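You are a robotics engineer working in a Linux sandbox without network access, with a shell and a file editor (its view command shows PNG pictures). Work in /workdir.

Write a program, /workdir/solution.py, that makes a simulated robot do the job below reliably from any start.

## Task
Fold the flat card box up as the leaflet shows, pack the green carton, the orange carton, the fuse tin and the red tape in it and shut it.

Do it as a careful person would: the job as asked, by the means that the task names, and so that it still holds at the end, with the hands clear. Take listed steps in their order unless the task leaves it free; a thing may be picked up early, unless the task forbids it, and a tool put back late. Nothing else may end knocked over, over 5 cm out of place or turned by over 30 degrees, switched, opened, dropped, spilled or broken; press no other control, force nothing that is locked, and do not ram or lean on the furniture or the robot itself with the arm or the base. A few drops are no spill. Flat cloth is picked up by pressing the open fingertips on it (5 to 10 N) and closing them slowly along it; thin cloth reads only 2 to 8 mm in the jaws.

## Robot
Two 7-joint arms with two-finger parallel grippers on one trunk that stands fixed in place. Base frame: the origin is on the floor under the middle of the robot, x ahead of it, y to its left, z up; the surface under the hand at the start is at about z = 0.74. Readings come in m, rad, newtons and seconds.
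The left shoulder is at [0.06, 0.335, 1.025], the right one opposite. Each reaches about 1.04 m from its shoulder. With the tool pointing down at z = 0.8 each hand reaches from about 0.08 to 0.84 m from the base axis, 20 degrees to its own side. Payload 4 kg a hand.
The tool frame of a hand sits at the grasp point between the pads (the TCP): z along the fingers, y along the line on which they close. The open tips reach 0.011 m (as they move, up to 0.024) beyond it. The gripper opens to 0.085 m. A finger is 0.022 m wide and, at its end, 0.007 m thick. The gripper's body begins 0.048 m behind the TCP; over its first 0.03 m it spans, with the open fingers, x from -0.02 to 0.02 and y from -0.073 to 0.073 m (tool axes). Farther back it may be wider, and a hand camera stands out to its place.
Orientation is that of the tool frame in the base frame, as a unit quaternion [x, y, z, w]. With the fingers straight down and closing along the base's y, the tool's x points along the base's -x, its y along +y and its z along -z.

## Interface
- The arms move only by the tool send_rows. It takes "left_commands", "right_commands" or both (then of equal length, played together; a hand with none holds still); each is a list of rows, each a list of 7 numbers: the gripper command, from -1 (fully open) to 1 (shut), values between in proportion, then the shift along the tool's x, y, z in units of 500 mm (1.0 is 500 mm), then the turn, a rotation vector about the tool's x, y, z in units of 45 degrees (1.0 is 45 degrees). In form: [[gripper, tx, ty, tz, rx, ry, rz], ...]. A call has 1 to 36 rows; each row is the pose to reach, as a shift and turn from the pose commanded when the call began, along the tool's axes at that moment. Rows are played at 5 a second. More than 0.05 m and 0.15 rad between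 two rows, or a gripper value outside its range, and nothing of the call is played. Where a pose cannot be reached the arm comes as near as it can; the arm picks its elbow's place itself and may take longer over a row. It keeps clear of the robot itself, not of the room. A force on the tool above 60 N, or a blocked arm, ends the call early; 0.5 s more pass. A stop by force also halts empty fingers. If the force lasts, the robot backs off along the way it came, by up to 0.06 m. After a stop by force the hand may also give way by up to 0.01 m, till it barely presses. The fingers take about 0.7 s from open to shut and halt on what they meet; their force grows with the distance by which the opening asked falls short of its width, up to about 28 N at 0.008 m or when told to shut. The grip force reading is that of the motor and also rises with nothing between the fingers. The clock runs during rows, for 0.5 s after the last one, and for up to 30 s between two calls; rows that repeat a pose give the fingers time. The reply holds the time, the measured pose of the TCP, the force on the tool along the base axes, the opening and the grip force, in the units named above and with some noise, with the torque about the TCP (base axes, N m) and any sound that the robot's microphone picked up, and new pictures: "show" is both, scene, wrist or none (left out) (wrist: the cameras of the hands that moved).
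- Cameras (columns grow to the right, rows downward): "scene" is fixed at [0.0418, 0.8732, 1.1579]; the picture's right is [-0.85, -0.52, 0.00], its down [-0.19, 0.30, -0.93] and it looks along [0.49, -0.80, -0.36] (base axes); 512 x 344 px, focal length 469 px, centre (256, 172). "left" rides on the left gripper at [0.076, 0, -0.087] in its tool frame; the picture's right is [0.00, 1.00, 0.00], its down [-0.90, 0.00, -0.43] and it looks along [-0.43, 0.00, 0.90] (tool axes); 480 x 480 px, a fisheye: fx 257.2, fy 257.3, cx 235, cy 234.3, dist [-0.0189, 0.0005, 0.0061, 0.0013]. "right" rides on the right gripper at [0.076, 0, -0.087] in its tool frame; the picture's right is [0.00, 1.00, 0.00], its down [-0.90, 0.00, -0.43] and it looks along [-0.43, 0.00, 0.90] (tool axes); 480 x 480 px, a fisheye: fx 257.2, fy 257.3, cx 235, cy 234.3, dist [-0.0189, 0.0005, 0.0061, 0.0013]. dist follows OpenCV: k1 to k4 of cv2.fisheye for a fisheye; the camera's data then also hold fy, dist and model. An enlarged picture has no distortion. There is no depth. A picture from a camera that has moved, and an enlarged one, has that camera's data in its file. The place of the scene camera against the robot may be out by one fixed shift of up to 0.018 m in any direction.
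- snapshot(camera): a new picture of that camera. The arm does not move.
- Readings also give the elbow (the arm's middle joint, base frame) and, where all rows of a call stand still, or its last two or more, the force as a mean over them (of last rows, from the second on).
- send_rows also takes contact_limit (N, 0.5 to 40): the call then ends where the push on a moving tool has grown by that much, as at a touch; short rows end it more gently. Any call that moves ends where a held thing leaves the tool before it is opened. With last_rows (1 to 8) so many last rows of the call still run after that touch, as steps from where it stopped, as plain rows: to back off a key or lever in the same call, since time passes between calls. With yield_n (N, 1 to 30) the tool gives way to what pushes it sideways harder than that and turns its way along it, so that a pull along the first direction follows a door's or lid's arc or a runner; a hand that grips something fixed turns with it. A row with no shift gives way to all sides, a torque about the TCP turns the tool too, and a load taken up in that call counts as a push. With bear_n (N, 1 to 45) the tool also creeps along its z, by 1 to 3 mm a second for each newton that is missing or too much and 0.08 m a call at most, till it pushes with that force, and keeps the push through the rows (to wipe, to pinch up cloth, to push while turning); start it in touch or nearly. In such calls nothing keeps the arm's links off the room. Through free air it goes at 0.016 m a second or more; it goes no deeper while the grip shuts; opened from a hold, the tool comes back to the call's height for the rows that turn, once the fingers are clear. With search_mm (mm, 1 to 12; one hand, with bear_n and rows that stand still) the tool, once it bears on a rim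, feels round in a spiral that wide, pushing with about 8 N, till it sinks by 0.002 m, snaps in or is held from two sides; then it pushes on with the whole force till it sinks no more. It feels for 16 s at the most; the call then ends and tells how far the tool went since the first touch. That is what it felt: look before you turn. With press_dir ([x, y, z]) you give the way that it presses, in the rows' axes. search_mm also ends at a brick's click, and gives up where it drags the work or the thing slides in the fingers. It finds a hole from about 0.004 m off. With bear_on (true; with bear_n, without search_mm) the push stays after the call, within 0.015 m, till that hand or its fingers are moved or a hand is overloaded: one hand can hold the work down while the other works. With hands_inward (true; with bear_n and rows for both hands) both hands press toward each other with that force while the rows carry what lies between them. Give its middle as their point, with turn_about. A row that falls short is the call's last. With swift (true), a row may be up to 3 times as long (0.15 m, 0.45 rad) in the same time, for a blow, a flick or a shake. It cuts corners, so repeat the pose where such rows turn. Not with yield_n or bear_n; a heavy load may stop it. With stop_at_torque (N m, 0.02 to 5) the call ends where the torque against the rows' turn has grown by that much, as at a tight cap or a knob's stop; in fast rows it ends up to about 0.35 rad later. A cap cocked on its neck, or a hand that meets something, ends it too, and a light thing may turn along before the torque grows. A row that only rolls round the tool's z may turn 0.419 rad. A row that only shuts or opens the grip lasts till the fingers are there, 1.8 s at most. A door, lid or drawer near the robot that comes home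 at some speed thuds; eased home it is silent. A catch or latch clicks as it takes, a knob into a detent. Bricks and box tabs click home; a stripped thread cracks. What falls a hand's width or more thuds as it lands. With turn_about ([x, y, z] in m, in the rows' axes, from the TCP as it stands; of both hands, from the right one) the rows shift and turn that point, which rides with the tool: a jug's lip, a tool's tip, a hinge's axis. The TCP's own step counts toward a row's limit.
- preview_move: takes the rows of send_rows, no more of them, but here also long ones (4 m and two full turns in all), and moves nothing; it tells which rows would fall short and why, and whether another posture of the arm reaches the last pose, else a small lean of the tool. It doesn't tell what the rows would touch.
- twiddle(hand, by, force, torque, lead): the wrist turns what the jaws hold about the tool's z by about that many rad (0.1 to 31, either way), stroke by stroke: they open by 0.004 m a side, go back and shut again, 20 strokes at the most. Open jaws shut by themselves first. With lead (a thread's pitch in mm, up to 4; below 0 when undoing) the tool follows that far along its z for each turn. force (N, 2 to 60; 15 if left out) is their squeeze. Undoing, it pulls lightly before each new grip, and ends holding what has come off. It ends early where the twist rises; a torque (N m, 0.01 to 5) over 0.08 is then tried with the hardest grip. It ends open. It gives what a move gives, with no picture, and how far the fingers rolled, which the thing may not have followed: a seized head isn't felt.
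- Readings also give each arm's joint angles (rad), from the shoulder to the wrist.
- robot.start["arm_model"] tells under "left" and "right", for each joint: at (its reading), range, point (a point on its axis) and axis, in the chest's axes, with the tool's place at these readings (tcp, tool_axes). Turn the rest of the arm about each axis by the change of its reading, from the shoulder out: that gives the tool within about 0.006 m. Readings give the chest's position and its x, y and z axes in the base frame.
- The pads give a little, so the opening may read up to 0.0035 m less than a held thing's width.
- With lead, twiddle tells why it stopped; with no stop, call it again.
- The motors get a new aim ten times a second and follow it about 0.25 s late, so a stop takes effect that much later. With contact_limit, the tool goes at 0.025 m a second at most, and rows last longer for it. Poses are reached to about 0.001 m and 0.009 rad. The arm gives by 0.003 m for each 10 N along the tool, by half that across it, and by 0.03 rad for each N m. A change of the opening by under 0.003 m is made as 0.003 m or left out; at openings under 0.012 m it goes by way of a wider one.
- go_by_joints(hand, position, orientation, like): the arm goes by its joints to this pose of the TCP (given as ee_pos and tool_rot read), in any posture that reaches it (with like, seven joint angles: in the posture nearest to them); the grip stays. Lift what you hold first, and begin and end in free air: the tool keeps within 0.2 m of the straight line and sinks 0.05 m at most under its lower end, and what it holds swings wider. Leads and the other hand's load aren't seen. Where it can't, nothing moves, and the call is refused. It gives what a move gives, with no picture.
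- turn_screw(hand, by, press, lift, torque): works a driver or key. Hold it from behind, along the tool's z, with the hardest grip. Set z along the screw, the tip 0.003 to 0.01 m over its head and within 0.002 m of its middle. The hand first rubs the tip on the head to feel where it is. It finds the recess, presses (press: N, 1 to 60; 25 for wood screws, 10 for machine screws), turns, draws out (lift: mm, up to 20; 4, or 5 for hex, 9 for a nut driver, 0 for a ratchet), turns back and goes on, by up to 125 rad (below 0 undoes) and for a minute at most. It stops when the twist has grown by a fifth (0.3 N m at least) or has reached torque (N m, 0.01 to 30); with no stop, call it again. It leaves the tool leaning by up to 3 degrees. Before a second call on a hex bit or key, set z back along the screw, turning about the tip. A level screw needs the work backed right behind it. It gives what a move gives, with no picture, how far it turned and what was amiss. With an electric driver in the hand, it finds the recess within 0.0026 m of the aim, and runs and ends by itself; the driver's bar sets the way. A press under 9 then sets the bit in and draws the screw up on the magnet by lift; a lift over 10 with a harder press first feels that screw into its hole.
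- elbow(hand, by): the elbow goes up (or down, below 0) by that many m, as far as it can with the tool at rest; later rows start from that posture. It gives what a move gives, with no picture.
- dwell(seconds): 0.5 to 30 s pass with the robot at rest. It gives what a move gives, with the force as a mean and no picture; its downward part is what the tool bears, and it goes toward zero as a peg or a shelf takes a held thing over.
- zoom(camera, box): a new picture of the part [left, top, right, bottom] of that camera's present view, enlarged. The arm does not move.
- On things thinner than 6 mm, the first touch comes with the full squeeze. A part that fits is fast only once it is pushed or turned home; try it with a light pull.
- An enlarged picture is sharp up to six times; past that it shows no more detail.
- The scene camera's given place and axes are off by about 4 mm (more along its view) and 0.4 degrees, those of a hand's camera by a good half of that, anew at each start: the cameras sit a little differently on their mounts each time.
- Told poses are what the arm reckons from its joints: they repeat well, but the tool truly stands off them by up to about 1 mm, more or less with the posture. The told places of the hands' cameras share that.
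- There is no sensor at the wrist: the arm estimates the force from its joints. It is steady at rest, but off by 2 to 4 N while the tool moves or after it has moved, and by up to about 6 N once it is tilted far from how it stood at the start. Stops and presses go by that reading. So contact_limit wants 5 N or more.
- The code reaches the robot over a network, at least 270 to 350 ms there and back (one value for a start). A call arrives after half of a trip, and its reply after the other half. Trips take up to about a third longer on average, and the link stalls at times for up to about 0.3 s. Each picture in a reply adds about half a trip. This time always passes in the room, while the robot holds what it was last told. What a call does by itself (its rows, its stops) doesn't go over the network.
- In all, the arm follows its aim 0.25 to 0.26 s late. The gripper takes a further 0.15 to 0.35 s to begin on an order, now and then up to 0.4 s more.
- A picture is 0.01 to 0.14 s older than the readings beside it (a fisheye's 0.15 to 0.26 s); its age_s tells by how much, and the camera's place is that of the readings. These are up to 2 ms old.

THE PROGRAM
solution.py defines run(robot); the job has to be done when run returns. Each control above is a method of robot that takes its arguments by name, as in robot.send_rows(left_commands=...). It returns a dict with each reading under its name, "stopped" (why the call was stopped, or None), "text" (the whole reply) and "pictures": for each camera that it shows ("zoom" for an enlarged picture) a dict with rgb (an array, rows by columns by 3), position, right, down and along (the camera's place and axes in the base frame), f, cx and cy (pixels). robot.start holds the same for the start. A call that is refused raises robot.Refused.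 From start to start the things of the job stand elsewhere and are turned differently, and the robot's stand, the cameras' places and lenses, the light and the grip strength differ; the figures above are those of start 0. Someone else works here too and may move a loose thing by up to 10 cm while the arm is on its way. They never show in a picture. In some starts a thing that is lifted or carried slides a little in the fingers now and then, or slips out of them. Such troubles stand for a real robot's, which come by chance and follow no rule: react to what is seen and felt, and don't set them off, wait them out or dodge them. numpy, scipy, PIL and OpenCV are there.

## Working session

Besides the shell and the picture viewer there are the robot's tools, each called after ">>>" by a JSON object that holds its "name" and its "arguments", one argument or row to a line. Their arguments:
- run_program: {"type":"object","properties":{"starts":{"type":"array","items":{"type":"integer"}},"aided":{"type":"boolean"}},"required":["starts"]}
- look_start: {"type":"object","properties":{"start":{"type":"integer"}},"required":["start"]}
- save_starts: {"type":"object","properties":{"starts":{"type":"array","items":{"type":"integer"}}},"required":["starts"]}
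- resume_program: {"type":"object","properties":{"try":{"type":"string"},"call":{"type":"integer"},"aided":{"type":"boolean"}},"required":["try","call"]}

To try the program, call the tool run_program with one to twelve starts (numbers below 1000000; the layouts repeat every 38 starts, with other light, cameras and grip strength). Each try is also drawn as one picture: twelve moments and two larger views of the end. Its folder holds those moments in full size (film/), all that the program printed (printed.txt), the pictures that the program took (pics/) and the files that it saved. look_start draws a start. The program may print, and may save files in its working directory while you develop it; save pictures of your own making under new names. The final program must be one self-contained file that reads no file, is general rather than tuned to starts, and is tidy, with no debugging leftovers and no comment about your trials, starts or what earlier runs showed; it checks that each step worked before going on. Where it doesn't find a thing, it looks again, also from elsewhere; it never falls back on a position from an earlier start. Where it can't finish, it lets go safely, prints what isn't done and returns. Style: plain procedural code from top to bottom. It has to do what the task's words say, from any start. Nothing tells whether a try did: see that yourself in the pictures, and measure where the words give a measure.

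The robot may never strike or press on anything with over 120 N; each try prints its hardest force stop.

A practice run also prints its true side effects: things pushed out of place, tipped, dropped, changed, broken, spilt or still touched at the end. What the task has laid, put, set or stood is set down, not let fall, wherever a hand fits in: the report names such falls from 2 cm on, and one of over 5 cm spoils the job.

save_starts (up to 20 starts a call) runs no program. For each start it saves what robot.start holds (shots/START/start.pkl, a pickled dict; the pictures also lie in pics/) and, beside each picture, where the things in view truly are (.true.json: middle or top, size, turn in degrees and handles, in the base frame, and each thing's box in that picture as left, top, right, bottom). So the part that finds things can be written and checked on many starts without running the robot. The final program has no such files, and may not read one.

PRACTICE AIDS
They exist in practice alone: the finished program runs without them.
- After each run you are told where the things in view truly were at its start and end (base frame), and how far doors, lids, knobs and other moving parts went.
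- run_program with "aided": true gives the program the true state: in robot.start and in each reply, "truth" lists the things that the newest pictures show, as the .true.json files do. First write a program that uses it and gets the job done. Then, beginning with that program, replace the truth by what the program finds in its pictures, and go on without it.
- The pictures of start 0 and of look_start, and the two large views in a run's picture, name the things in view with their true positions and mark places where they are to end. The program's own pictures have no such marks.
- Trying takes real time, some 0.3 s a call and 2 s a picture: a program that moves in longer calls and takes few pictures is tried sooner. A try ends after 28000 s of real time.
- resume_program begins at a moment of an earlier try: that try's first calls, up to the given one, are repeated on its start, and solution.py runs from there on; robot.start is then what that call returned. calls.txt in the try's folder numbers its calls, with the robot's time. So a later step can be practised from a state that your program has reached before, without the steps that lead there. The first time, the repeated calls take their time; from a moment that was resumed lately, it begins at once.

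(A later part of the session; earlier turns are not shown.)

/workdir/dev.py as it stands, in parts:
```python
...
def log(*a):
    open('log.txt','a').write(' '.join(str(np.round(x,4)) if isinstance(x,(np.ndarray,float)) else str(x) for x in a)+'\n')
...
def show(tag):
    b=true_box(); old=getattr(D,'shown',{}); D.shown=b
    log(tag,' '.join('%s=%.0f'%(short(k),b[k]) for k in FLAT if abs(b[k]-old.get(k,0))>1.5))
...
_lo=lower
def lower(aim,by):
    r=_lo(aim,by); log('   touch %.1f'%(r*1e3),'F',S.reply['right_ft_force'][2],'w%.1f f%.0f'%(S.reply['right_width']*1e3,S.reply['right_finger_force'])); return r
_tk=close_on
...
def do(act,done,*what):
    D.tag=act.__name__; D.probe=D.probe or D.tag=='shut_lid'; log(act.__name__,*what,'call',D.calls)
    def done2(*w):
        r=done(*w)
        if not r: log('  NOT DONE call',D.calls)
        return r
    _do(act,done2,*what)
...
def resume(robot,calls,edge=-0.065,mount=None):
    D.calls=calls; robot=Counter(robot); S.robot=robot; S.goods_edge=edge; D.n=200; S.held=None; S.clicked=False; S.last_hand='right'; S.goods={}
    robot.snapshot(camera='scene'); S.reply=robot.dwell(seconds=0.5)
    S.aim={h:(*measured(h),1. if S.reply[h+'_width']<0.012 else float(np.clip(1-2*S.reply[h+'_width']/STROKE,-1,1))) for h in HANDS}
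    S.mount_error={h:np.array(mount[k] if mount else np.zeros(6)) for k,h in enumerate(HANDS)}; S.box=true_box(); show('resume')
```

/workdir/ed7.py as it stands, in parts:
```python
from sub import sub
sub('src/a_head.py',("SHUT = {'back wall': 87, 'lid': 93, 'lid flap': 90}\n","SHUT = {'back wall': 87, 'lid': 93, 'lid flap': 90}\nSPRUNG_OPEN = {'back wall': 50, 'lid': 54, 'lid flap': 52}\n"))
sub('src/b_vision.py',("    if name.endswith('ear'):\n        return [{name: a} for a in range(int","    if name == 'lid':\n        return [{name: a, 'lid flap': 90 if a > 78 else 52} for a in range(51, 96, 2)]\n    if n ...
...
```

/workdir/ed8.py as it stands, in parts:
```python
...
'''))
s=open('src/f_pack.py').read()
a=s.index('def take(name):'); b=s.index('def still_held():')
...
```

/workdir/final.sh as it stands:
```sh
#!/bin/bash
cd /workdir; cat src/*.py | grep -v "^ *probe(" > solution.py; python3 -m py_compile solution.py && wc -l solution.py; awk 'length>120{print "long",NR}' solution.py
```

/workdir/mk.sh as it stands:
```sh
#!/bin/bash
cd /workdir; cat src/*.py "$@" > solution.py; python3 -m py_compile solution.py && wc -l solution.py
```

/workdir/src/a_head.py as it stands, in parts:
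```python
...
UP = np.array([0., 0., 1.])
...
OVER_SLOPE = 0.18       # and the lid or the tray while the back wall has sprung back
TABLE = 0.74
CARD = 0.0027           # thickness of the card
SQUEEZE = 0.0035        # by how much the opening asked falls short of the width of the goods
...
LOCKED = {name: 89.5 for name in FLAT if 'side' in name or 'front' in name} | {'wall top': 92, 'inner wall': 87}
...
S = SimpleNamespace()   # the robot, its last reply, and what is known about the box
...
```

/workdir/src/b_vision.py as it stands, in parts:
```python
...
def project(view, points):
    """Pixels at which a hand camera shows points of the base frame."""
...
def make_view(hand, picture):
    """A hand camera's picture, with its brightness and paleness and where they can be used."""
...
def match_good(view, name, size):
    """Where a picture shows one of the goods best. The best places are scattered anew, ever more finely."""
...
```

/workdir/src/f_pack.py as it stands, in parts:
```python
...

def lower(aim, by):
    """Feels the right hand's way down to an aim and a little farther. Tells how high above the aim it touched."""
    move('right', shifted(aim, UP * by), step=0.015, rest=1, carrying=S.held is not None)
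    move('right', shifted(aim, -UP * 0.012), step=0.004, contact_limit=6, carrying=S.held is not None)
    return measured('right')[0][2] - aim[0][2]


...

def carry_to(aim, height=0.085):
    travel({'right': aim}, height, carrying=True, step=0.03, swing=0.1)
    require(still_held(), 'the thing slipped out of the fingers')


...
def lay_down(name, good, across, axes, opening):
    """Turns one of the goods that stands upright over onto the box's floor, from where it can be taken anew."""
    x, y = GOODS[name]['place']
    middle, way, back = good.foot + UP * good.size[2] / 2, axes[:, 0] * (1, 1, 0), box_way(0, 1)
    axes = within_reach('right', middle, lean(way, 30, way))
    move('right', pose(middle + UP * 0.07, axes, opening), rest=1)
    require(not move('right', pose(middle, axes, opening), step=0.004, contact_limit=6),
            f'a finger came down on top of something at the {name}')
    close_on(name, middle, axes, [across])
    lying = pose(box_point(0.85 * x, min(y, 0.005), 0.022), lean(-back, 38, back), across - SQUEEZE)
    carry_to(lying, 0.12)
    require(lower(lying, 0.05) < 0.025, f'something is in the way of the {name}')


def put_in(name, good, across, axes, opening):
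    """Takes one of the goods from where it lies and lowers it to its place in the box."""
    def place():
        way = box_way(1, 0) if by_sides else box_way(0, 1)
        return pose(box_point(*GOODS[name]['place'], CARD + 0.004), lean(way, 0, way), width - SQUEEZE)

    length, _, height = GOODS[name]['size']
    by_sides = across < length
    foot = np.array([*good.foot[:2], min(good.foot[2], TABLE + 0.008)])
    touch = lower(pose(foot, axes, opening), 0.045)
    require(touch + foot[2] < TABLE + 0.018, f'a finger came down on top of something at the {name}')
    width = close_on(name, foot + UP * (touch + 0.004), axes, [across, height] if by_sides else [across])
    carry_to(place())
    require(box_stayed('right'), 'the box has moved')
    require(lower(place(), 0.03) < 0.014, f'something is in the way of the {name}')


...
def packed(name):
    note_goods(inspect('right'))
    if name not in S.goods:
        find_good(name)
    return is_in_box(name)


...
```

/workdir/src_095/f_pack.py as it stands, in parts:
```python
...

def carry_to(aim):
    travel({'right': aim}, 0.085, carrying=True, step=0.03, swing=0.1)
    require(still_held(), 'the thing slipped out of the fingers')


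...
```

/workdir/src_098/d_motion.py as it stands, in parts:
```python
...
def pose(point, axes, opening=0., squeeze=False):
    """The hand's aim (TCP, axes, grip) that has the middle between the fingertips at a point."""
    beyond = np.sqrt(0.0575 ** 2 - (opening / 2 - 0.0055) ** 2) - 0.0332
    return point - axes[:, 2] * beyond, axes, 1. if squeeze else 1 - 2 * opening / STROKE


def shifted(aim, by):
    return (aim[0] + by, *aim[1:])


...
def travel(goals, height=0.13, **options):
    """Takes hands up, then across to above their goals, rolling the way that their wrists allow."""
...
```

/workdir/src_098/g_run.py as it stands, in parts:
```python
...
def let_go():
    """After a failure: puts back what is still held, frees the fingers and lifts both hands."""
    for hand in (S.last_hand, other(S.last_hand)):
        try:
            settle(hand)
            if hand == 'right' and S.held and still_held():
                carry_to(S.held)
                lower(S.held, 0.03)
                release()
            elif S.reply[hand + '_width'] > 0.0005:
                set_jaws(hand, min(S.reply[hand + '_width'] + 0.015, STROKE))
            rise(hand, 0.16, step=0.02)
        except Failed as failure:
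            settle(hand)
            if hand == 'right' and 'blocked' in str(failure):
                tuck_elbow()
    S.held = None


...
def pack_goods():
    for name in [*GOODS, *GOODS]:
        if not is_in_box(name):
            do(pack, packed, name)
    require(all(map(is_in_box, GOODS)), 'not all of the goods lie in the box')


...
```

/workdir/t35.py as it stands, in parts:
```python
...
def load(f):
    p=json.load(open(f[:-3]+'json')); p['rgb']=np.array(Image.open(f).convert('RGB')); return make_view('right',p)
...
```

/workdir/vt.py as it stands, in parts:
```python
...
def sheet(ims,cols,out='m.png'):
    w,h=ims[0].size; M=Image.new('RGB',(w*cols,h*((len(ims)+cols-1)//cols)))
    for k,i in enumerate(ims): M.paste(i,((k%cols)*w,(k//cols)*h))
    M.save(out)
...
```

```bash
cd /workdir; grep -v "hardest press" runs/100_start7865/log.txt | cut -c1-130 | head -120; cat t38.out
```

```text
resume BW=31 LF=54 LS=90 LBE=94 LLW=100 RS=90 RBE=94 RLW=99
  look201 r 0.83/0.20 e(2.4,-2.6,0.0) (0.514,0.031,0)  
  goods201
  goods202 R0.98(3,2,-3) O0.91(3,3,1;-0) F0.86(-1,-1,-11) G0.85(2,2,-3;-1)
pack green carton call 268
  goods203 O0.98(-2,1,-5;-1) G0.89(-3,0,-5;-1) F0.88(-2,-6,-10)
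   touch 5.0 F 1.0 w60.3 f0
   took 0.038 w37.5 f10 roll 94
  look204 r 0.79/0.27 e(0.9,3.9,-0.1) (0.514,0.031,0)  
   touch 27.7 F -0.1 w37.5 f14
  FAILED something is in the way of the green carton call 279
   touch 17.3 F 0.8 w37.2 f14
  look205 r 0.08/0.06/0.14/0.28 NOT SEEN (0.370,-0.162,45)  
  look206 r 0.04/0.02/0.89/0.32 e(4.1,-3.3,-0.1) (0.370,-0.162,45)  
  goods206 G-tilt64
  goods207 R0.97(3,3,-1) O0.94(2,3,-4;1) F0.82(1,1,-9) G-tilt64
  goods208 O0.93(3,-3,-2;0) G0.41(1,-2,9;-59) G-tilt64
  goods209 R0.97(-1,2,-5) O0.92(-2,3,-1;0) F0.84(-2,-2,-11) G-tilt64
  goods210 R0.97(4,-2,-3) O0.91(6,-1,1;0) F0.81(-1,-7,-11) G0.39(-9,-9,-3;-84) G-tilt64
  goods211 O0.92(3,1,-1;0) F0.83(4,-1,-6) G0.51(1,-1,4;-13) R0.39(2,1,-4) G-tilt64
  goods212 O0.82(2,5,0;0) G0.60(-5,1,9;-54) F0.42(-7,0,-11) G-tilt64
  NOT DONE call 305
  look213 r 0.78/0.29 e(1.7,3.9,0.5) (0.370,-0.162,45)  
  look214 r 0.79/0.18 e(2.5,-2.2,-0.4) (0.518,0.040,0)  
  goods215 O0.98(-0,2,-4;-0) R0.93(0,1,-5) F0.54(5,-9,-11) G-tilt90
  goods216 R0.93(3,4,-1) O0.89(3,3,-2;1) F0.79(1,-3,-9) G0.74(1,2,-3;43)U G-tilt90
  goods217 G0.86(2,1,-3;43)U G-tilt90
   took 0.028 w27.6 f11 roll 317
   touch 10.7 F -1.9 w27.6 f10
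  look218 r 0.80/0.19 e(2.9,-2.3,-0.3) (0.519,0.041,0)  
  goods218 G0.89(3,-2,-3;0) G-tilt90
  NOT DONE call 336
  goods219 G0.89(-3,3,-3;1) G-tilt90
   touch 3.0 F 0.3 w60.3 f0
   took 0.028 w27.6 f11 roll 90
  look220 r 0.84/0.28 e(0.7,4.1,0.0) (0.519,0.041,-0)  
   touch 0.1 F -1.0 w27.6 f11
  look221 r 0.78/0.19 e(2.0,-2.2,0.1) (0.519,0.041,-0)  
  goods221 G0.91(1,-2,-3;-0) G-tilt90
pack orange carton call 353
  goods222 R1.02(2,-1,-3) O0.96(2,-1,-4;1) F0.87(2,-3,-6) G-tilt90
  goods223 R1.03(3,-2,-4) O0.98(3,-1,-5;1) F0.88(2,-3,-7) G-tilt90
   touch 5.8 F 0.6 w61.5 f0
   took 0.04 w39.6 f10 roll 288
  look224 r 0.80/0.23 e(1.9,4.3,0.1) (0.519,0.041,-0)  
   touch 0.8 F 0.2 w39.6 f10
  look225 r 0.77/0.18 e(2.8,-1.8,-0.2) (0.519,0.041,-0)  
  goods225 G0.91(1,-2,-3;0) O0.85(3,-2,-3;0) G-tilt90
  goods226 R1.00(1,2,-1) F0.89(1,2,-6) G-tilt90
   took 0.045 w44.4 f19 roll 275
   touch -1.4 F -1.8 w44.4 f18
STOOD fuse tin [0.449, -0.118, 0.762] 87 [0.735, 0.789]
  look227 r 0.79/0.18 e(2.8,-2.2,-0.2) (0.519,0.041,-0)  
  goods227 G0.90(1,-2,-3;-0) O0.84(2,-2,-3;0) G-tilt90 F-tilt87
  goods228 R0.94(2,3,-2) O0.79(1,2,-3;1) G0.76(1,5,1;-2) F0.65(7,-1,5)U G-tilt90 F-tilt87
pack fuse tin call 392
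  goods229 O0.84(2,0,-2;1) G0.79(16,-80,9;2)U F0.62(8,-3,5)U G-tilt90 F-tilt87
  goods230 O0.85(2,0,-3;0) F0.61(8,-4,5)U G0.45(16,-8,-2;84) G-tilt90 F-tilt87
   took 0.045 w44.4 f19 roll 321
   touch 5.0 F -0.6 w44.4 f19
  look231 r 0.78/0.17 e(2.6,-2.1,-0.2) (0.519,0.041,-0)  
  goods231 F0.94(2,-3,-3) G0.91(1,-2,-3;0) O0.86(3,-2,-3;-0) G-tilt90
  goods232 R1.00(1,2,-5) G-tilt90
   took 0.052 w50.7 f18 roll 275
   touch -1.5 F -1.4 w50.4 f19
STOOD red tape [0.579, -0.13, 0.766] 90 [0.733, 0.799]
  look233 r 0.81/0.21 e(2.3,-1.9,0.2) (0.519,0.041,-0)  
  goods233 F0.94(2,-3,-3) G0.90(1,-2,-3;-1) O0.87(3,-2,-3;0) G-tilt90 R-tilt90
  goods234 O0.80(2,3,-3;0) R0.80(1,3,7)U F0.79(2,3,-3) G0.76(1,8,-0;-1) G-tilt90 R-tilt90
pack red tape call 431
  goods235 R0.80(2,-0,7)U O0.78(4,-8,-0;5) F0.60(4,-6,0) G-tilt90 R-tilt90
   took 0.052 w50.4 f19 roll 288
   touch 1.2 F -2.4 w50.4 f19
  look236 r 0.78/0.19 e(2.7,-2.3,-0.2) (0.519,0.041,-0)  
  goods236 F0.96(2,-3,-3) G0.91(1,-2,-3;-0) R0.88(2,-2,-3) O0.86(3,-2,-3;0) G-tilt90
shut_lid call 447
   .lid68e(2.3,3.7,-0.4) F[ 2  1 -1] w0.0 tip[-1  0 83] FW=89 WT=92 IW=87 BW=91 lid=67 LFE=90 RFE=90
   .backede(2.3,0.7,-0.4) F[ 0  1 -1] w0.0 tip[-1 93 33] lid=70 LF=57
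   .folde(0.3,-2.3,-0.4) F[  1 -12   2] w0.0 tip[  2 -66  76] BW=85 lid=76 LF=101 LBE=89 RBE=89
   .tucke(0.3,-4.3,-0.4) F[  0 -11   4] w0.0 tip[  2 -70  49] lid=85
  look237 r 0.76 e(2.4,-2.8,0.2)  BW87/87 lid95/92 LF90/87 
  goods237 G-tilt90
  look238 r 0.81 e(-1.7,-5.0,0.3)  lid94/92 LF90/87 
end lid=92 LF=87
988
```

View /workdir/runs/100_start7865/film.png

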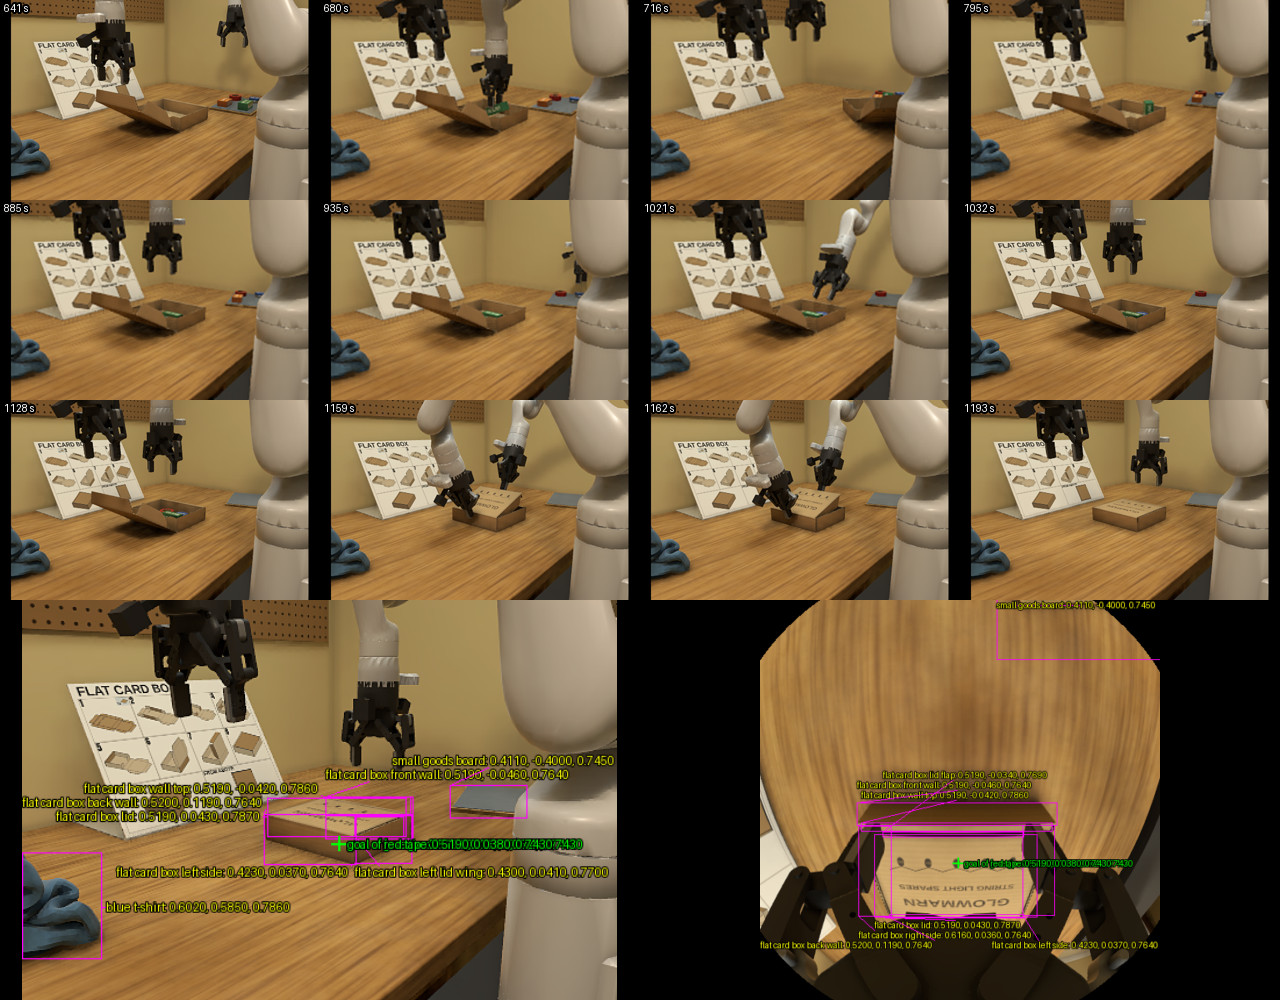

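```bash
cd /workdir && ls runs/100_start7865/film; sed -n '263,292p' runs/100_start7865/calls.txt | cut -c1-170; python3 - <<'EOF'
from vt import *
ims=[]
for n in (203,204,205,206):
    l=pickle.load(open('runs/100_start7865/look%03d.pkl'%n,'rb')); ims.append(Image.fromarray(l['pic']['rgb'])); t=l['T']['green carton']; print(n,t['centre'],t['tilt'],t['foot_top_z'],np.round(l['pic']['position'],3))
f=sorted(glob.glob('runs/100_start7865/film/*'))
ims+= [Image.open(x).convert('RGB').crop((100,0,512,344)).resize((480,400)) for x in f[1:3]]
sheet(ims,3,'m.png')
EOF
```

```text
00_641s.png
01_680s.png
02_716s.png
03_795s.png
04_885s.png
05_935s.png
06_1021s.png
07_1032s.png
08_1128s.png
09_1159s.png
10_1162s.png
11_1193s.png
263 641.8 s snapshot
264 643.2 s dwell
265 646.6 s send_rows
266 646.9 s snapshot
267 657.2 s send_rows
268 657.5 s snapshot
269 662.8 s send_rows
270 664.0 s send_rows
271 664.3 s snapshot
272 667.3 s send_rows
273 670.6 s send_rows
274 673.2 s send_rows
275 674.6 s send_rows
276 679.6 s send_rows
277 679.9 s snapshot
278 682.0 s send_rows
279 683.4 s send_rows
280 684.6 s send_rows
281 689.6 s send_rows
282 691.0 s send_rows
283 692.9 s send_rows
284 695.1 s send_rows
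285 696.3 s send_rows
286 698.1 s send_rows
287 699.9 s send_rows
288 701.1 s send_rows
289 707.7 s send_rows
290 708.0 s snapshot
291 714.0 s send_rows
292 715.8 s send_rows
203 [0.36, -0.237, 0.765] 0 [0.751, 0.779] [ 0.356 -0.16   0.929]
204 [0.467, 0.06, 0.796] 25 [0.769, 0.823] [0.551 0.06  0.911]
205 [0.356, -0.243, 0.779] 64 [0.743, 0.815] [ 0.516 -0.01   1.007]
206 [0.356, -0.243, 0.779] 64 [0.743, 0.815] [ 0.517 -0.01   1.108]
```

View /workdir/m.png

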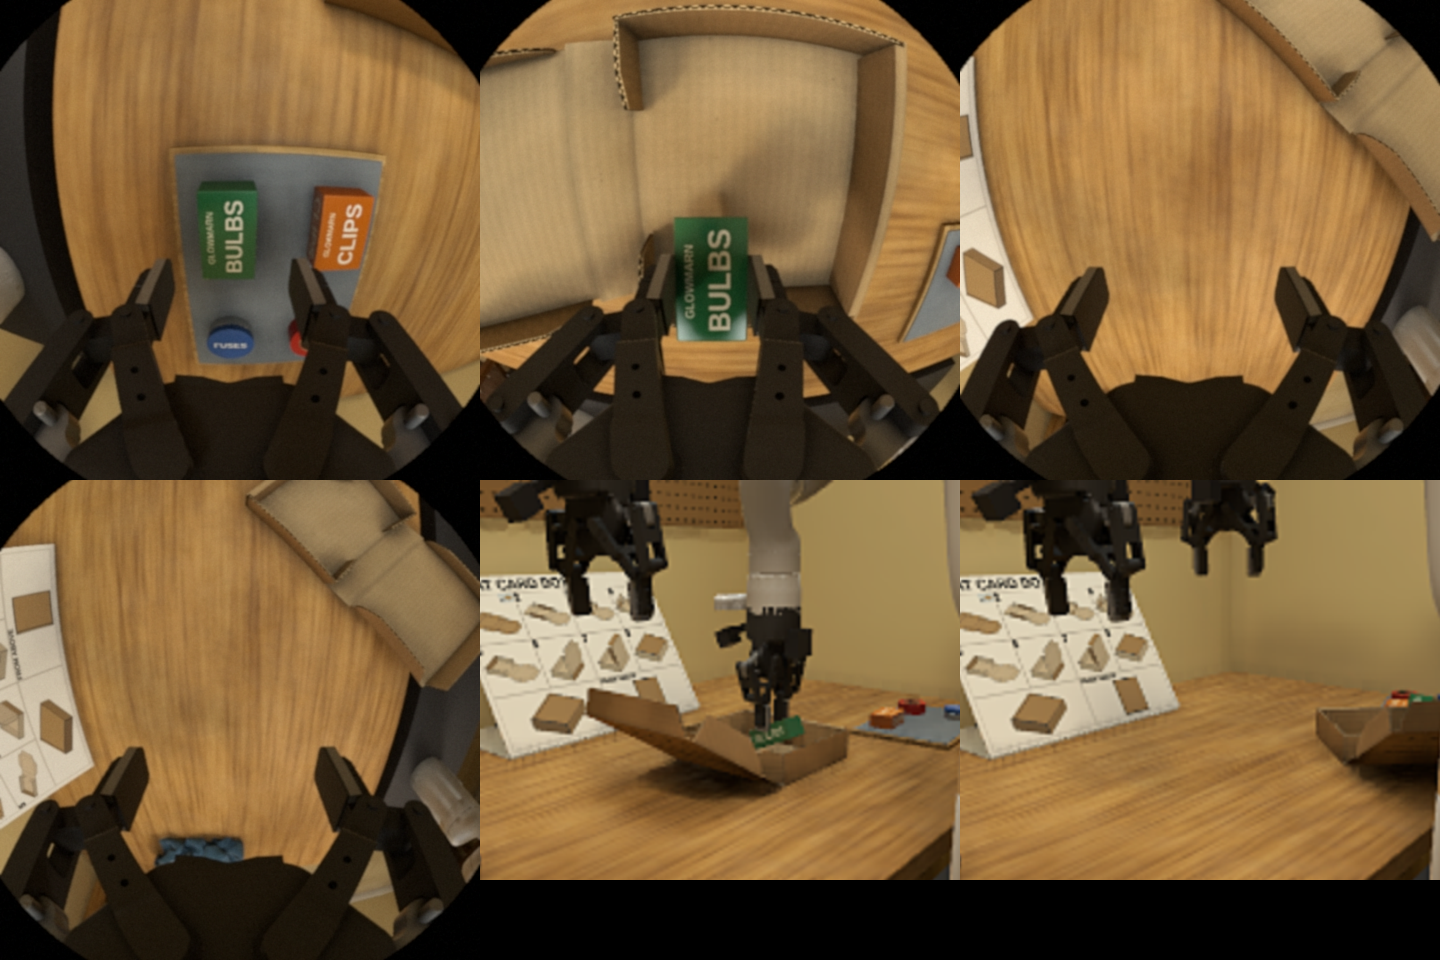

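```bash
cd /workdir; echo; grep -l "slipped" runs/*/log.txt | head -30; echo; grep -h -E "touch [0-9]{2}" -B2 runs/0[6-9]*/log.txt | grep -E "touch [0-9]{2}" | head -30; cat t38.out
```

```text
runs/038_start13/log.txt
runs/038_start33/log.txt
runs/045_start17/log.txt
runs/045_start51/log.txt
runs/066_start14/log.txt
runs/094_start770/log.txt
runs/096_start7865/log.txt
runs/099_start7865/log.txt

   touch 15.1 F -0.1 w60.0 f0
   touch 11.2 F -0.7 w39.6 f12
988
```

```bash
cd /workdir && ls runs/095_start7865 runs/100_start7865 | grep -v look; cat runs/095_start7865/printed.txt; sed -n '263,290p' runs/095_start7865/calls.txt | tr '\n' ';'; grep -h "in the way" runs/*/log.txt | cut -c1-60 | sed 's/call.*//' | sort | uniq -c
```

```text
runs/095_start7865:
calls.txt
film
film.png
pics
printed.txt
solution.py

runs/100_start7865:
calls.txt
film
film.png
log.txt
pics
printed.txt
solution.py
Not done: packing the goods, shutting the lid (pack failed: the green carton does not stay in sight).
263 645.5 s send_rows;264 648.9 s send_rows;265 649.2 s snapshot;266 659.1 s send_rows;267 660.3 s send_rows;268 660.6 s snapshot;269 663.2 s send_rows;270 666.6 s send_rows;271 669.8 s send_rows;272 671.2 s send_rows;273 674.9 s send_rows;274 677.1 s send_rows;275 679.0 s send_rows;276 680.8 s send_rows;277 682.0 s send_rows;278 686.2 s send_rows;279 686.5 s snapshot;280 692.5 s send_rows;281 692.9 s snapshot;282 698.0 s send_rows;283 698.3 s snapshot;284 705.2 s send_rows;285 705.5 s snapshot;286 711.4 s send_rows;287 711.7 s snapshot;288 716.9 s send_rows;289 718.1 s send_rows;290 718.4 s snapshot;      1   FAILED something is in the way of the green carton 
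      1   FAILED the inner wall is in the way 
```

```bash
cd /workdir && python3 - <<'EOF'
def sub(p,*pairs):
    s=open(p).read()
    for a,b in pairs:
        assert s.count(a)==1,(p,a,s.count(a)); s=s.replace(a,b)
    open(p,'w').write(s)
sub('src/a_head.py',("TABLE = 0.74\n","OVER_WALLS = 0.12       # and at which a carried thing clears the walls, even if it has slid in the fingers\nTABLE = 0.74\n"))
sub('src/f_pack.py',
 ("def lower(aim, by):","def lower(aim):"),
 ("shifted(aim, UP * by), step=0.015","shifted(aim, UP * 0.05), step=0.015"),
 ("def carry_to(aim, height=0.085):\n    travel({'right': aim}, height,","def carry_to(aim):\n    travel({'right': aim}, OVER_WALLS,"),
 ("carry_to(lying, 0.12)","carry_to(lying)"),
 ("lower(lying, 0.05)","lower(lying)"),
 ("lower(pose(foot, axes, opening), 0.045)","lower(pose(foot, axes, opening))"),
 ("lower(place(), 0.03)","lower(place())"))
sub('src/g_run.py',("lower(S.held, 0.03)","lower(S.held)"))
sub('dev.py',("def lower(aim,by):\n    r=_lo(aim,by)","def lower(aim):\n    r=_lo(aim)"))
EOF
grep -n "lower(\|carry_to(" src/*.py; sleep 240; cat t38.out
```

```text
src/f_pack.py:25:def lower(aim):
src/f_pack.py:69:def carry_to(aim):
src/f_pack.py:90:    carry_to(lying)
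src/f_pack.py:91:    require(lower(lying) < 0.025, f'something is in the way of the {name}')
src/f_pack.py:103:    touch = lower(pose(foot, axes, opening))
src/f_pack.py:106:    carry_to(place())
src/f_pack.py:108:    require(lower(place()) < 0.014, f'something is in the way of the {name}')
src/g_run.py:11:                carry_to(S.held)
src/g_run.py:12:                lower(S.held)
988
```

```bash
cd /workdir && for i in $(seq 55); do pgrep -f t38.py >/dev/null || break; sleep 10; done; cat t38.out | cut -c1-900; nproc
```

```text
988
2537 2 near 2
(0.7, 'f', 3, 0, '067_start17/look012.pkl', 'tumbled')
(0.58, 'f', 13, 0, '055_start17/look215.pkl', 'pack')
near:
(0.7, 'f', 3, 0, '067_start17/look012.pkl', 'tumbled')
(0.58, 'f', 13, 0, '055_start17/look215.pkl', 'pack')
098: [(0.75, 'r', 3), (0.85, 'r', 4), (0.81, 'r', 3), (0.74, 'r', 3), (0.82, 'r', 2), (0.73, 'f', 8), (0.78, 'r', 3), (0.63, 'f', 7), (0.84, 'r', 4), (0.75, 'f', 8), (0.81, 'r', 3), (0.83, 'r', 2), (0.77, 'f', 3), (0.76, 'r', 3), (0.66, 'f', 7), (0.69, 'f', 8), (0.63, 'f', 6), (0.73, 'f', 8), (0.58, 'f', 9), (0.61, 'f', 8), (0.62, 'f', 6), (0.78, 'g', 66), (0.6, 'f', 6), (0.64, 'f', 6), (0.71, 'f', 8), (0.58, 'f', 9), (0.61, 'f', 8), (0.61, 'f', 4), (0.65, 'f', 7), (0.65, 'f', 6), (0.73, 'f', 8), (0.64, 'f', 7), (0.62, 'f', 5), (0.61, 'f', 7), (0.63, 'f', 6), (0.73, 'f', 8), (0.57, 'f', 10), (0.59, 'f', 8), (0.6, 'f', 6), (0.61, 'f', 7), (0.6, 'f', 9), (0.65, 'f', 6), (0.73, 'f', 8), (0.58, 'f', 9), (0.64, 'f', 7), (0.62, 'f', 5), (0.75, 'g', 65), (0.63, 'f', 7), (0.66, 'f', 6), (0.73, 'f', 9), (0.58, 'f', 9), (0.61, 'f', 7), (0.62, 'f', 6), (0.64, 'f', 7), (0.65, 'f', 5), (0.72, 'f', 8)
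2
```

```bash
cd /workdir && cat > t41.py <<'EOF'
from vt import *
r=pickle.load(open('t38.pkl','rb')); ims=[]
fs=sorted({x[5] for x in r if x[2]=='f' and (x[5].startswith(('067_start17','055_start17'))) and x[1]<0.75})
for f in fs:
    l=pickle.load(open('runs/'+f,'rb')); S.mount_error=l['mount']; v=make_view('right',l['pic']); t=l['T']['fuse tin']
    a=match_good(v,'fuse tin',(0.045,0.045,0.02)); g=match_good(v,'fuse tin',(0.045,0.009,0.045))
    d=lambda g: np.round((g.foot-(*t['centre'][:2],0.74))*1e3).astype(int)
    print(f,l['tag'],'flat %.2f'%a.score,d(a),'up %.2f'%g.score,d(g),'cam',np.round(v.position-t['centre'],2))
    if g.score>a.score+0.05:
        p=project(v,np.array(t['centre'])); x,y=int(p[0]),int(p[1]); im2=cv2.copyMakeBorder(np.ascontiguousarray(l['pic']['rgb']),100,100,100,100,cv2.BORDER_CONSTANT)
        ims.append(Image.fromarray(im2[y+50:y+150,x+50:x+150]).resize((250,250)))
sheet(ims,5,'m.png')
EOF
python3 t41.py
```

```text
055_start17/look212.pkl pack flat 0.50 [ 6 -3  7] up 0.59 [ 3 -1  2] cam [ 0.12 -0.07  0.16]
055_start17/look215.pkl pack flat 0.39 [-17  21   6] up 0.58 [-11   8   5] cam [0.08 0.13 0.16]
067_start17/look011.pkl tumbled flat 0.74 [-9  3  4] up 0.57 [-10   3   0] cam [ 0.22 -0.09  0.17]
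067_start17/look012.pkl tumbled flat 0.56 [-4  6  0] up 0.70 [0 3 0] cam [ 0.19 -0.12  0.27]
067_start17/look026.pkl pack flat 0.54 [ 0 -5  3] up 0.53 [  2 -12   9] cam [-0.01 -0.07  0.17]
067_start17/look034.pkl pack flat 0.67 [-1  0  0] up 0.68 [3 1 0] cam [0.13 0.01 0.17]
```

View /workdir/m.png

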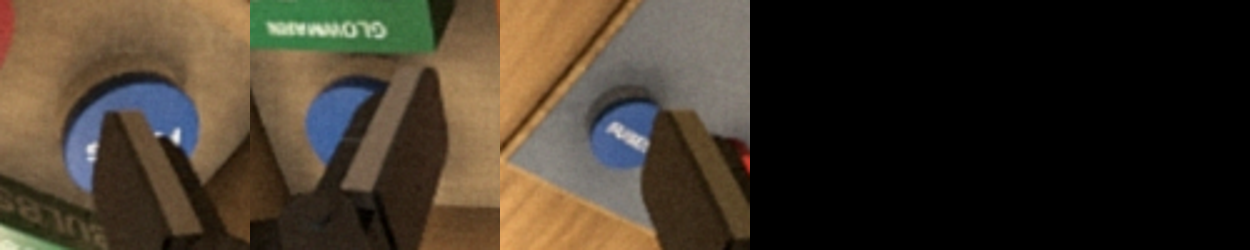

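```bash
cd /workdir && cat > x20.py <<'EOF'
def run(robot):
    resume(robot,262,-0.16); S.box.update(LOCKED)
    try:
        packed('green carton'); pack_goods(); do(shut_lid,lid_shut); show('end')
    except Failed as e: let_go(); log('GAVE UP',e)
EOF
./mk.sh dev.py x20.py
```

```text
1589 solution.py
```

>>> {"name": "resume_program", "arguments": {
  "try": "095_start7865",
  "call": 262,
  "aided": true
}}

```text
start 7865: the program ran to its end; ended at 888 s after 100 calls; force stops 0; side effects: none; picture: runs/101_start7865/film.png
truly, at the start (base frame, m): flat card box middle [0.478, 0.135, 0.741], turned -9.0 degrees; green carton middle [0.36, -0.237, 0.765], turned 95.0 degrees; flat card box inside top [0.478, 0.137, 0.743], turned -9.0 degrees; orange carton middle [0.443, -0.231, 0.763], turned 95.0 degrees; fuse tin middle [0.369, -0.354, 0.761], turned 5.0 degrees; red tape middle [0.452, -0.347, 0.76], turned 5.0 degrees; flat card box right side middle [0.596, 0.117, 0.741], turned to 0.0 degrees (shut 90.0, open 0.0); flat card box front wall middle [0.462, 0.032, 0.741], turned to -0.0 degrees (shut 90.0, open 0.0); flat card box right front ear middle [0.579, 0.012, 0.741], turned to -0.0 degrees (shut 90.0, open 0.0); flat card box wall top middle [0.458, 0.007, 0.741], turned to -0.0 degrees (shut 90.0, open 0.0); small goods board middle [0.406, -0.296, 0.745], turned 5.0 degrees; flat card box right back ear middle [0.611, 0.22, 0.741], turned to 0.0 degrees (shut 90.0, open 0.0); flat card box back wall middle [0.494, 0.238, 0.741], turned to -0.0 degrees (shut 90.0, open 0.0); flat card box inner wall middle [0.454, -0.019, 0.741], turned to 0.0 degrees (shut 90.0, open 0.0); flat card box left side middle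 [0.36, 0.153, 0.741], turned to 0.0 degrees (shut 90.0, open 0.0); flat card box left front ear middle [0.344, 0.048, 0.741], turned to -0.0 degrees (shut 90.0, open 0.0)
truly, at the end (base frame, m): flat card box middle [0.514, 0.026, 0.741], turned 1.0 degrees; flat card box inside top [0.514, 0.028, 0.743], turned 1.0 degrees; flat card box wall top middle [0.515, -0.052, 0.786], turned to 92.6 degrees (shut 90.0, open 0.0); flat card box lid flap middle [0.515, -0.044, 0.77], turned to 87.1 degrees (shut 90.0, open 0.0); flat card box front wall middle [0.515, -0.055, 0.764], turned to 89.4 degrees (shut 90.0, open 0.0); flat card box inner wall middle [0.515, -0.048, 0.764], turned to 86.5 degrees (shut 90.0, open 0.0); flat card box lid middle [0.514, 0.034, 0.787], turned to 92.3 degrees (shut 90.0, open 0.0); flat card box right lid wing middle [0.603, 0.032, 0.77], turned to 97.9 degrees (shut 90.0, open 0.0); flat card box left lid wing middle [0.424, 0.029, 0.77], turned to 98.6 degrees (shut 90.0, open 0.0); flat card box right side middle [0.61, 0.028, 0.764], turned to 89.5 degrees (shut 90.0, open 0.0); flat card box left side middle [0.417, 0.025, 0.764], turned to 89.5 degrees (shut 90.0, open 0.0); flat card box back wall middle [0.512, 0.109, 0.764], turned to 87.2 degrees (shut 90.0, open 0.0); flat card box right back ear middle [0.584, 0.106, 0.764], turned to 89.4 degrees (shut 90.0, open 0.0); flat card box left back ear middle [0.441, 0.104, 0.764], turned to 89.4 degrees (shut 90.0, open 0.0); small goods board middle [0.406, -0.296, 0.745], turned 5.0 degrees; blue t-shirt middle [0.602, 0.585, 0.786], its own corners (two of the hem, then the upper outer ends) [[0.56, 0.487, 0.742], [0.578, 0.518, 0.741], [0.642, 0.488, 0.77], [0.628, 0.489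, 0.744]], the middle of its top edge [0.624, 0.643, 0.819], 12% lying open
truly, parts that move: flat card box right side turns from 90 (shut) to 0 (open) degrees: 0 at the start, 0 to 89.5 on the way, 89.5 at the end; flat card box front wall turns from 90 (shut) to 0 (open) degrees: -0 at the start, -0 to 89.4 on the way, 89.4 at the end; flat card box right front ear turns from 90 (shut) to 0 (open) degrees: -0 at the start, -0 to 89.6 on the way, 89.6 at the end; flat card box wall top turns from 90 (shut) to 0 (open) degrees: -0 at the start, -0 to 92.6 on the way, 92.6 at the end; flat card box right back ear turns from 90 (shut) to 0 (open) degrees: 0 at the start, 0 to 93.7 on the way, 89.4 at the end; flat card box back wall turns from 90 (shut) to 0 (open) degrees: -0 at the start, -0 to 90.7 on the way, 87.2 at the end; flat card box inner wall turns from 90 (shut) to 0 (open) degrees: 0 at the start, 0 to 86.5 on the way, 86.5 at the end; flat card box left side turns from 90 (shut) to 0 (open) degrees: 0 at the start, 0 to 89.5 on the way, 89.5 at the end
```

```bash
cd /workdir; grep -v "hardest press" runs/101_start7865/log.txt | cut -c1-130 | head -60; ./final.sh; python3 -m pyflakes solution.py 2>&1 | head; grep -n -i -E "probe|debug|todo|truth|open\(|pickle|run [0-9]|start [0-9]" solution.py; python3 - <<'EOF'
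import ast,re
s=open('/workdir/solution.py').read(); t=ast.parse(s)
names=[n.name for n in t.body if isinstance(n,(ast.FunctionDef,ast.ClassDef))]+[x.id for n in t.body if isinstance(n,ast.Assign) for tg in n.targets for x in ast.walk(tg) if isinstance(x,ast.Name)]
print('unused:',[n for n in names if len(re.findall(r'\b%s\b'%n,s))<2])
for f in t.body:
    if isinstance(f,ast.FunctionDef):
        st={x.id for x in ast.walk(f) if isinstance(x,ast.Name) and isinstance(x.ctx,ast.Store)}|{a.arg for a in f.args.args}; ld={x.id for x in ast.walk(f) if isinstance(x,ast.Name) and isinstance(x.ctx,ast.Load)}
        if st-ld-{'_'}: print(f.name,st-ld-{'_'})
print([(s,s%38) for s in (8019,8097,8175,8254,8333,8414,8492,8571,8649,8726,8805,8885)])
EOF
```

```text
resume BW=31 LF=54 LS=90 LBE=94 LLW=100 RS=90 RBE=94 RLW=99
  look201 r 0.83/0.20 e(2.4,-2.6,0.0) (0.514,0.031,0)  
  goods201
  goods202 R0.98(3,1,-6) O0.91(3,4,1;0) F0.86(-1,-2,-11) G0.84(2,2,-2;-1)
pack green carton call 268
  goods203 O0.98(-2,1,-6;-1) G0.89(-3,1,-4;-1) F0.88(-3,-2,-7)
   touch 3.6 F 0.6 w60.3 f0
   took 0.038 w37.5 f10 roll 94
  look204 r 0.78/0.31 e(1.6,3.8,-0.2) (0.514,0.031,0)  
   touch 6.6 F 0.1 w37.5 f10
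  look205 r 0.79/0.18 e(2.6,-2.5,-0.3) (0.514,0.031,0)  
  goods205 G0.88(2,-3,-3;1)
pack orange carton call 284
  goods206 R1.00(-2,-2,-6) O0.98(-2,2,-5;-1)
   touch 4.8 F 0.1 w62.1 f0
   took 0.04 w39.6 f12 roll 94
  look207 r 0.79/0.32 e(2.6,3.5,1.0) (0.514,0.031,0)  
   touch -0.1 F -2.8 w39.6 f11
  look208 r 0.83/0.18 e(2.5,-2.2,0.1) (0.515,0.031,0)  
  goods208 O0.86(3,-2,-3;0) G0.84(3,-3,-3;1)
pack fuse tin call 300
  goods209 R0.99(2,2,-2) F0.88(-1,2,-8)
   touch 7.9 F 0.6 w67.2 f0
   took 0.045 w44.7 f19 roll 360
  look210 r 0.73/0.25 e(-3.1,2.0,0.2) (0.515,0.031,0)  
   touch -0.0 F 0.1 w44.7 f18
  look211 r 0.83/0.19 e(2.4,-2.5,0.1) (0.515,0.031,0)  
  goods211 F0.95(3,-3,-3) G0.89(2,-3,-3;0) O0.85(3,-3,-3;-0)
pack red tape call 316
  goods212 R0.99(2,2,-6)
   touch 5.5 F -0.4 w74.4 f0
   took 0.052 w51.6 f18 roll 360
  look213 r 0.68/0.21/0.69/0.23 e(-2.4,3.1,-0.0) (0.515,0.031,0)  
   touch 0.1 F 0.0 w51.6 f18
  look214 r 0.85/0.20 e(2.3,-2.3,0.1) (0.515,0.031,0)  
  goods214 F0.95(2,-2,-3) R0.87(2,-3,-3) O0.85(2,-3,-3;-0) G0.85(2,-3,-3;0)
shut_lid call 332
   .lid68e(2.9,2.9,-0.4) F[-1  2  0] w0.0 tip[-1  0 83] FW=89 WT=93 IW=86 BW=91 lid=67 LFE=90 RFE=90
   .backede(2.9,-0.1,-0.4) F[ 0 -2 -2] w0.0 tip[-1 93 33] lid=69 LF=57
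   .folde(1.9,-3.1,-0.4) F[  0 -12   2] w0.0 tip[  1 -66  77] BW=85 lid=76 LF=101 LBE=89 RBE=89
   .tucke(1.9,-4.1,-0.4) F[ -1 -12   4] w0.0 tip[  1 -70  49] lid=85
  look215 r 0.74 e(2.6,-2.8,-0.0)  BW87/87 lid95/92 LF90/87 
  goods215
  look216 r 0.76 e(-2.0,-4.3,0.1)  lid94/92 LF90/87 
end lid=92 LF=87
1469 solution.py
python3.13: No module named pyflakes
unused: ['run']
set_on_floor {'effort'}
ears_in {'top'}
pack {'effort'}
[(8019, 1), (8097, 3), (8175, 5), (8254, 8), (8333, 11), (8414, 16), (8492, 18), (8571, 21), (8649, 23), (8726, 24), (8805, 27), (8885, 31)]
```

```bash
cd /workdir && cp solution.py solution_run102.py && rm -rf src_102 && cp -r src src_102
```

```text
(no output)
```

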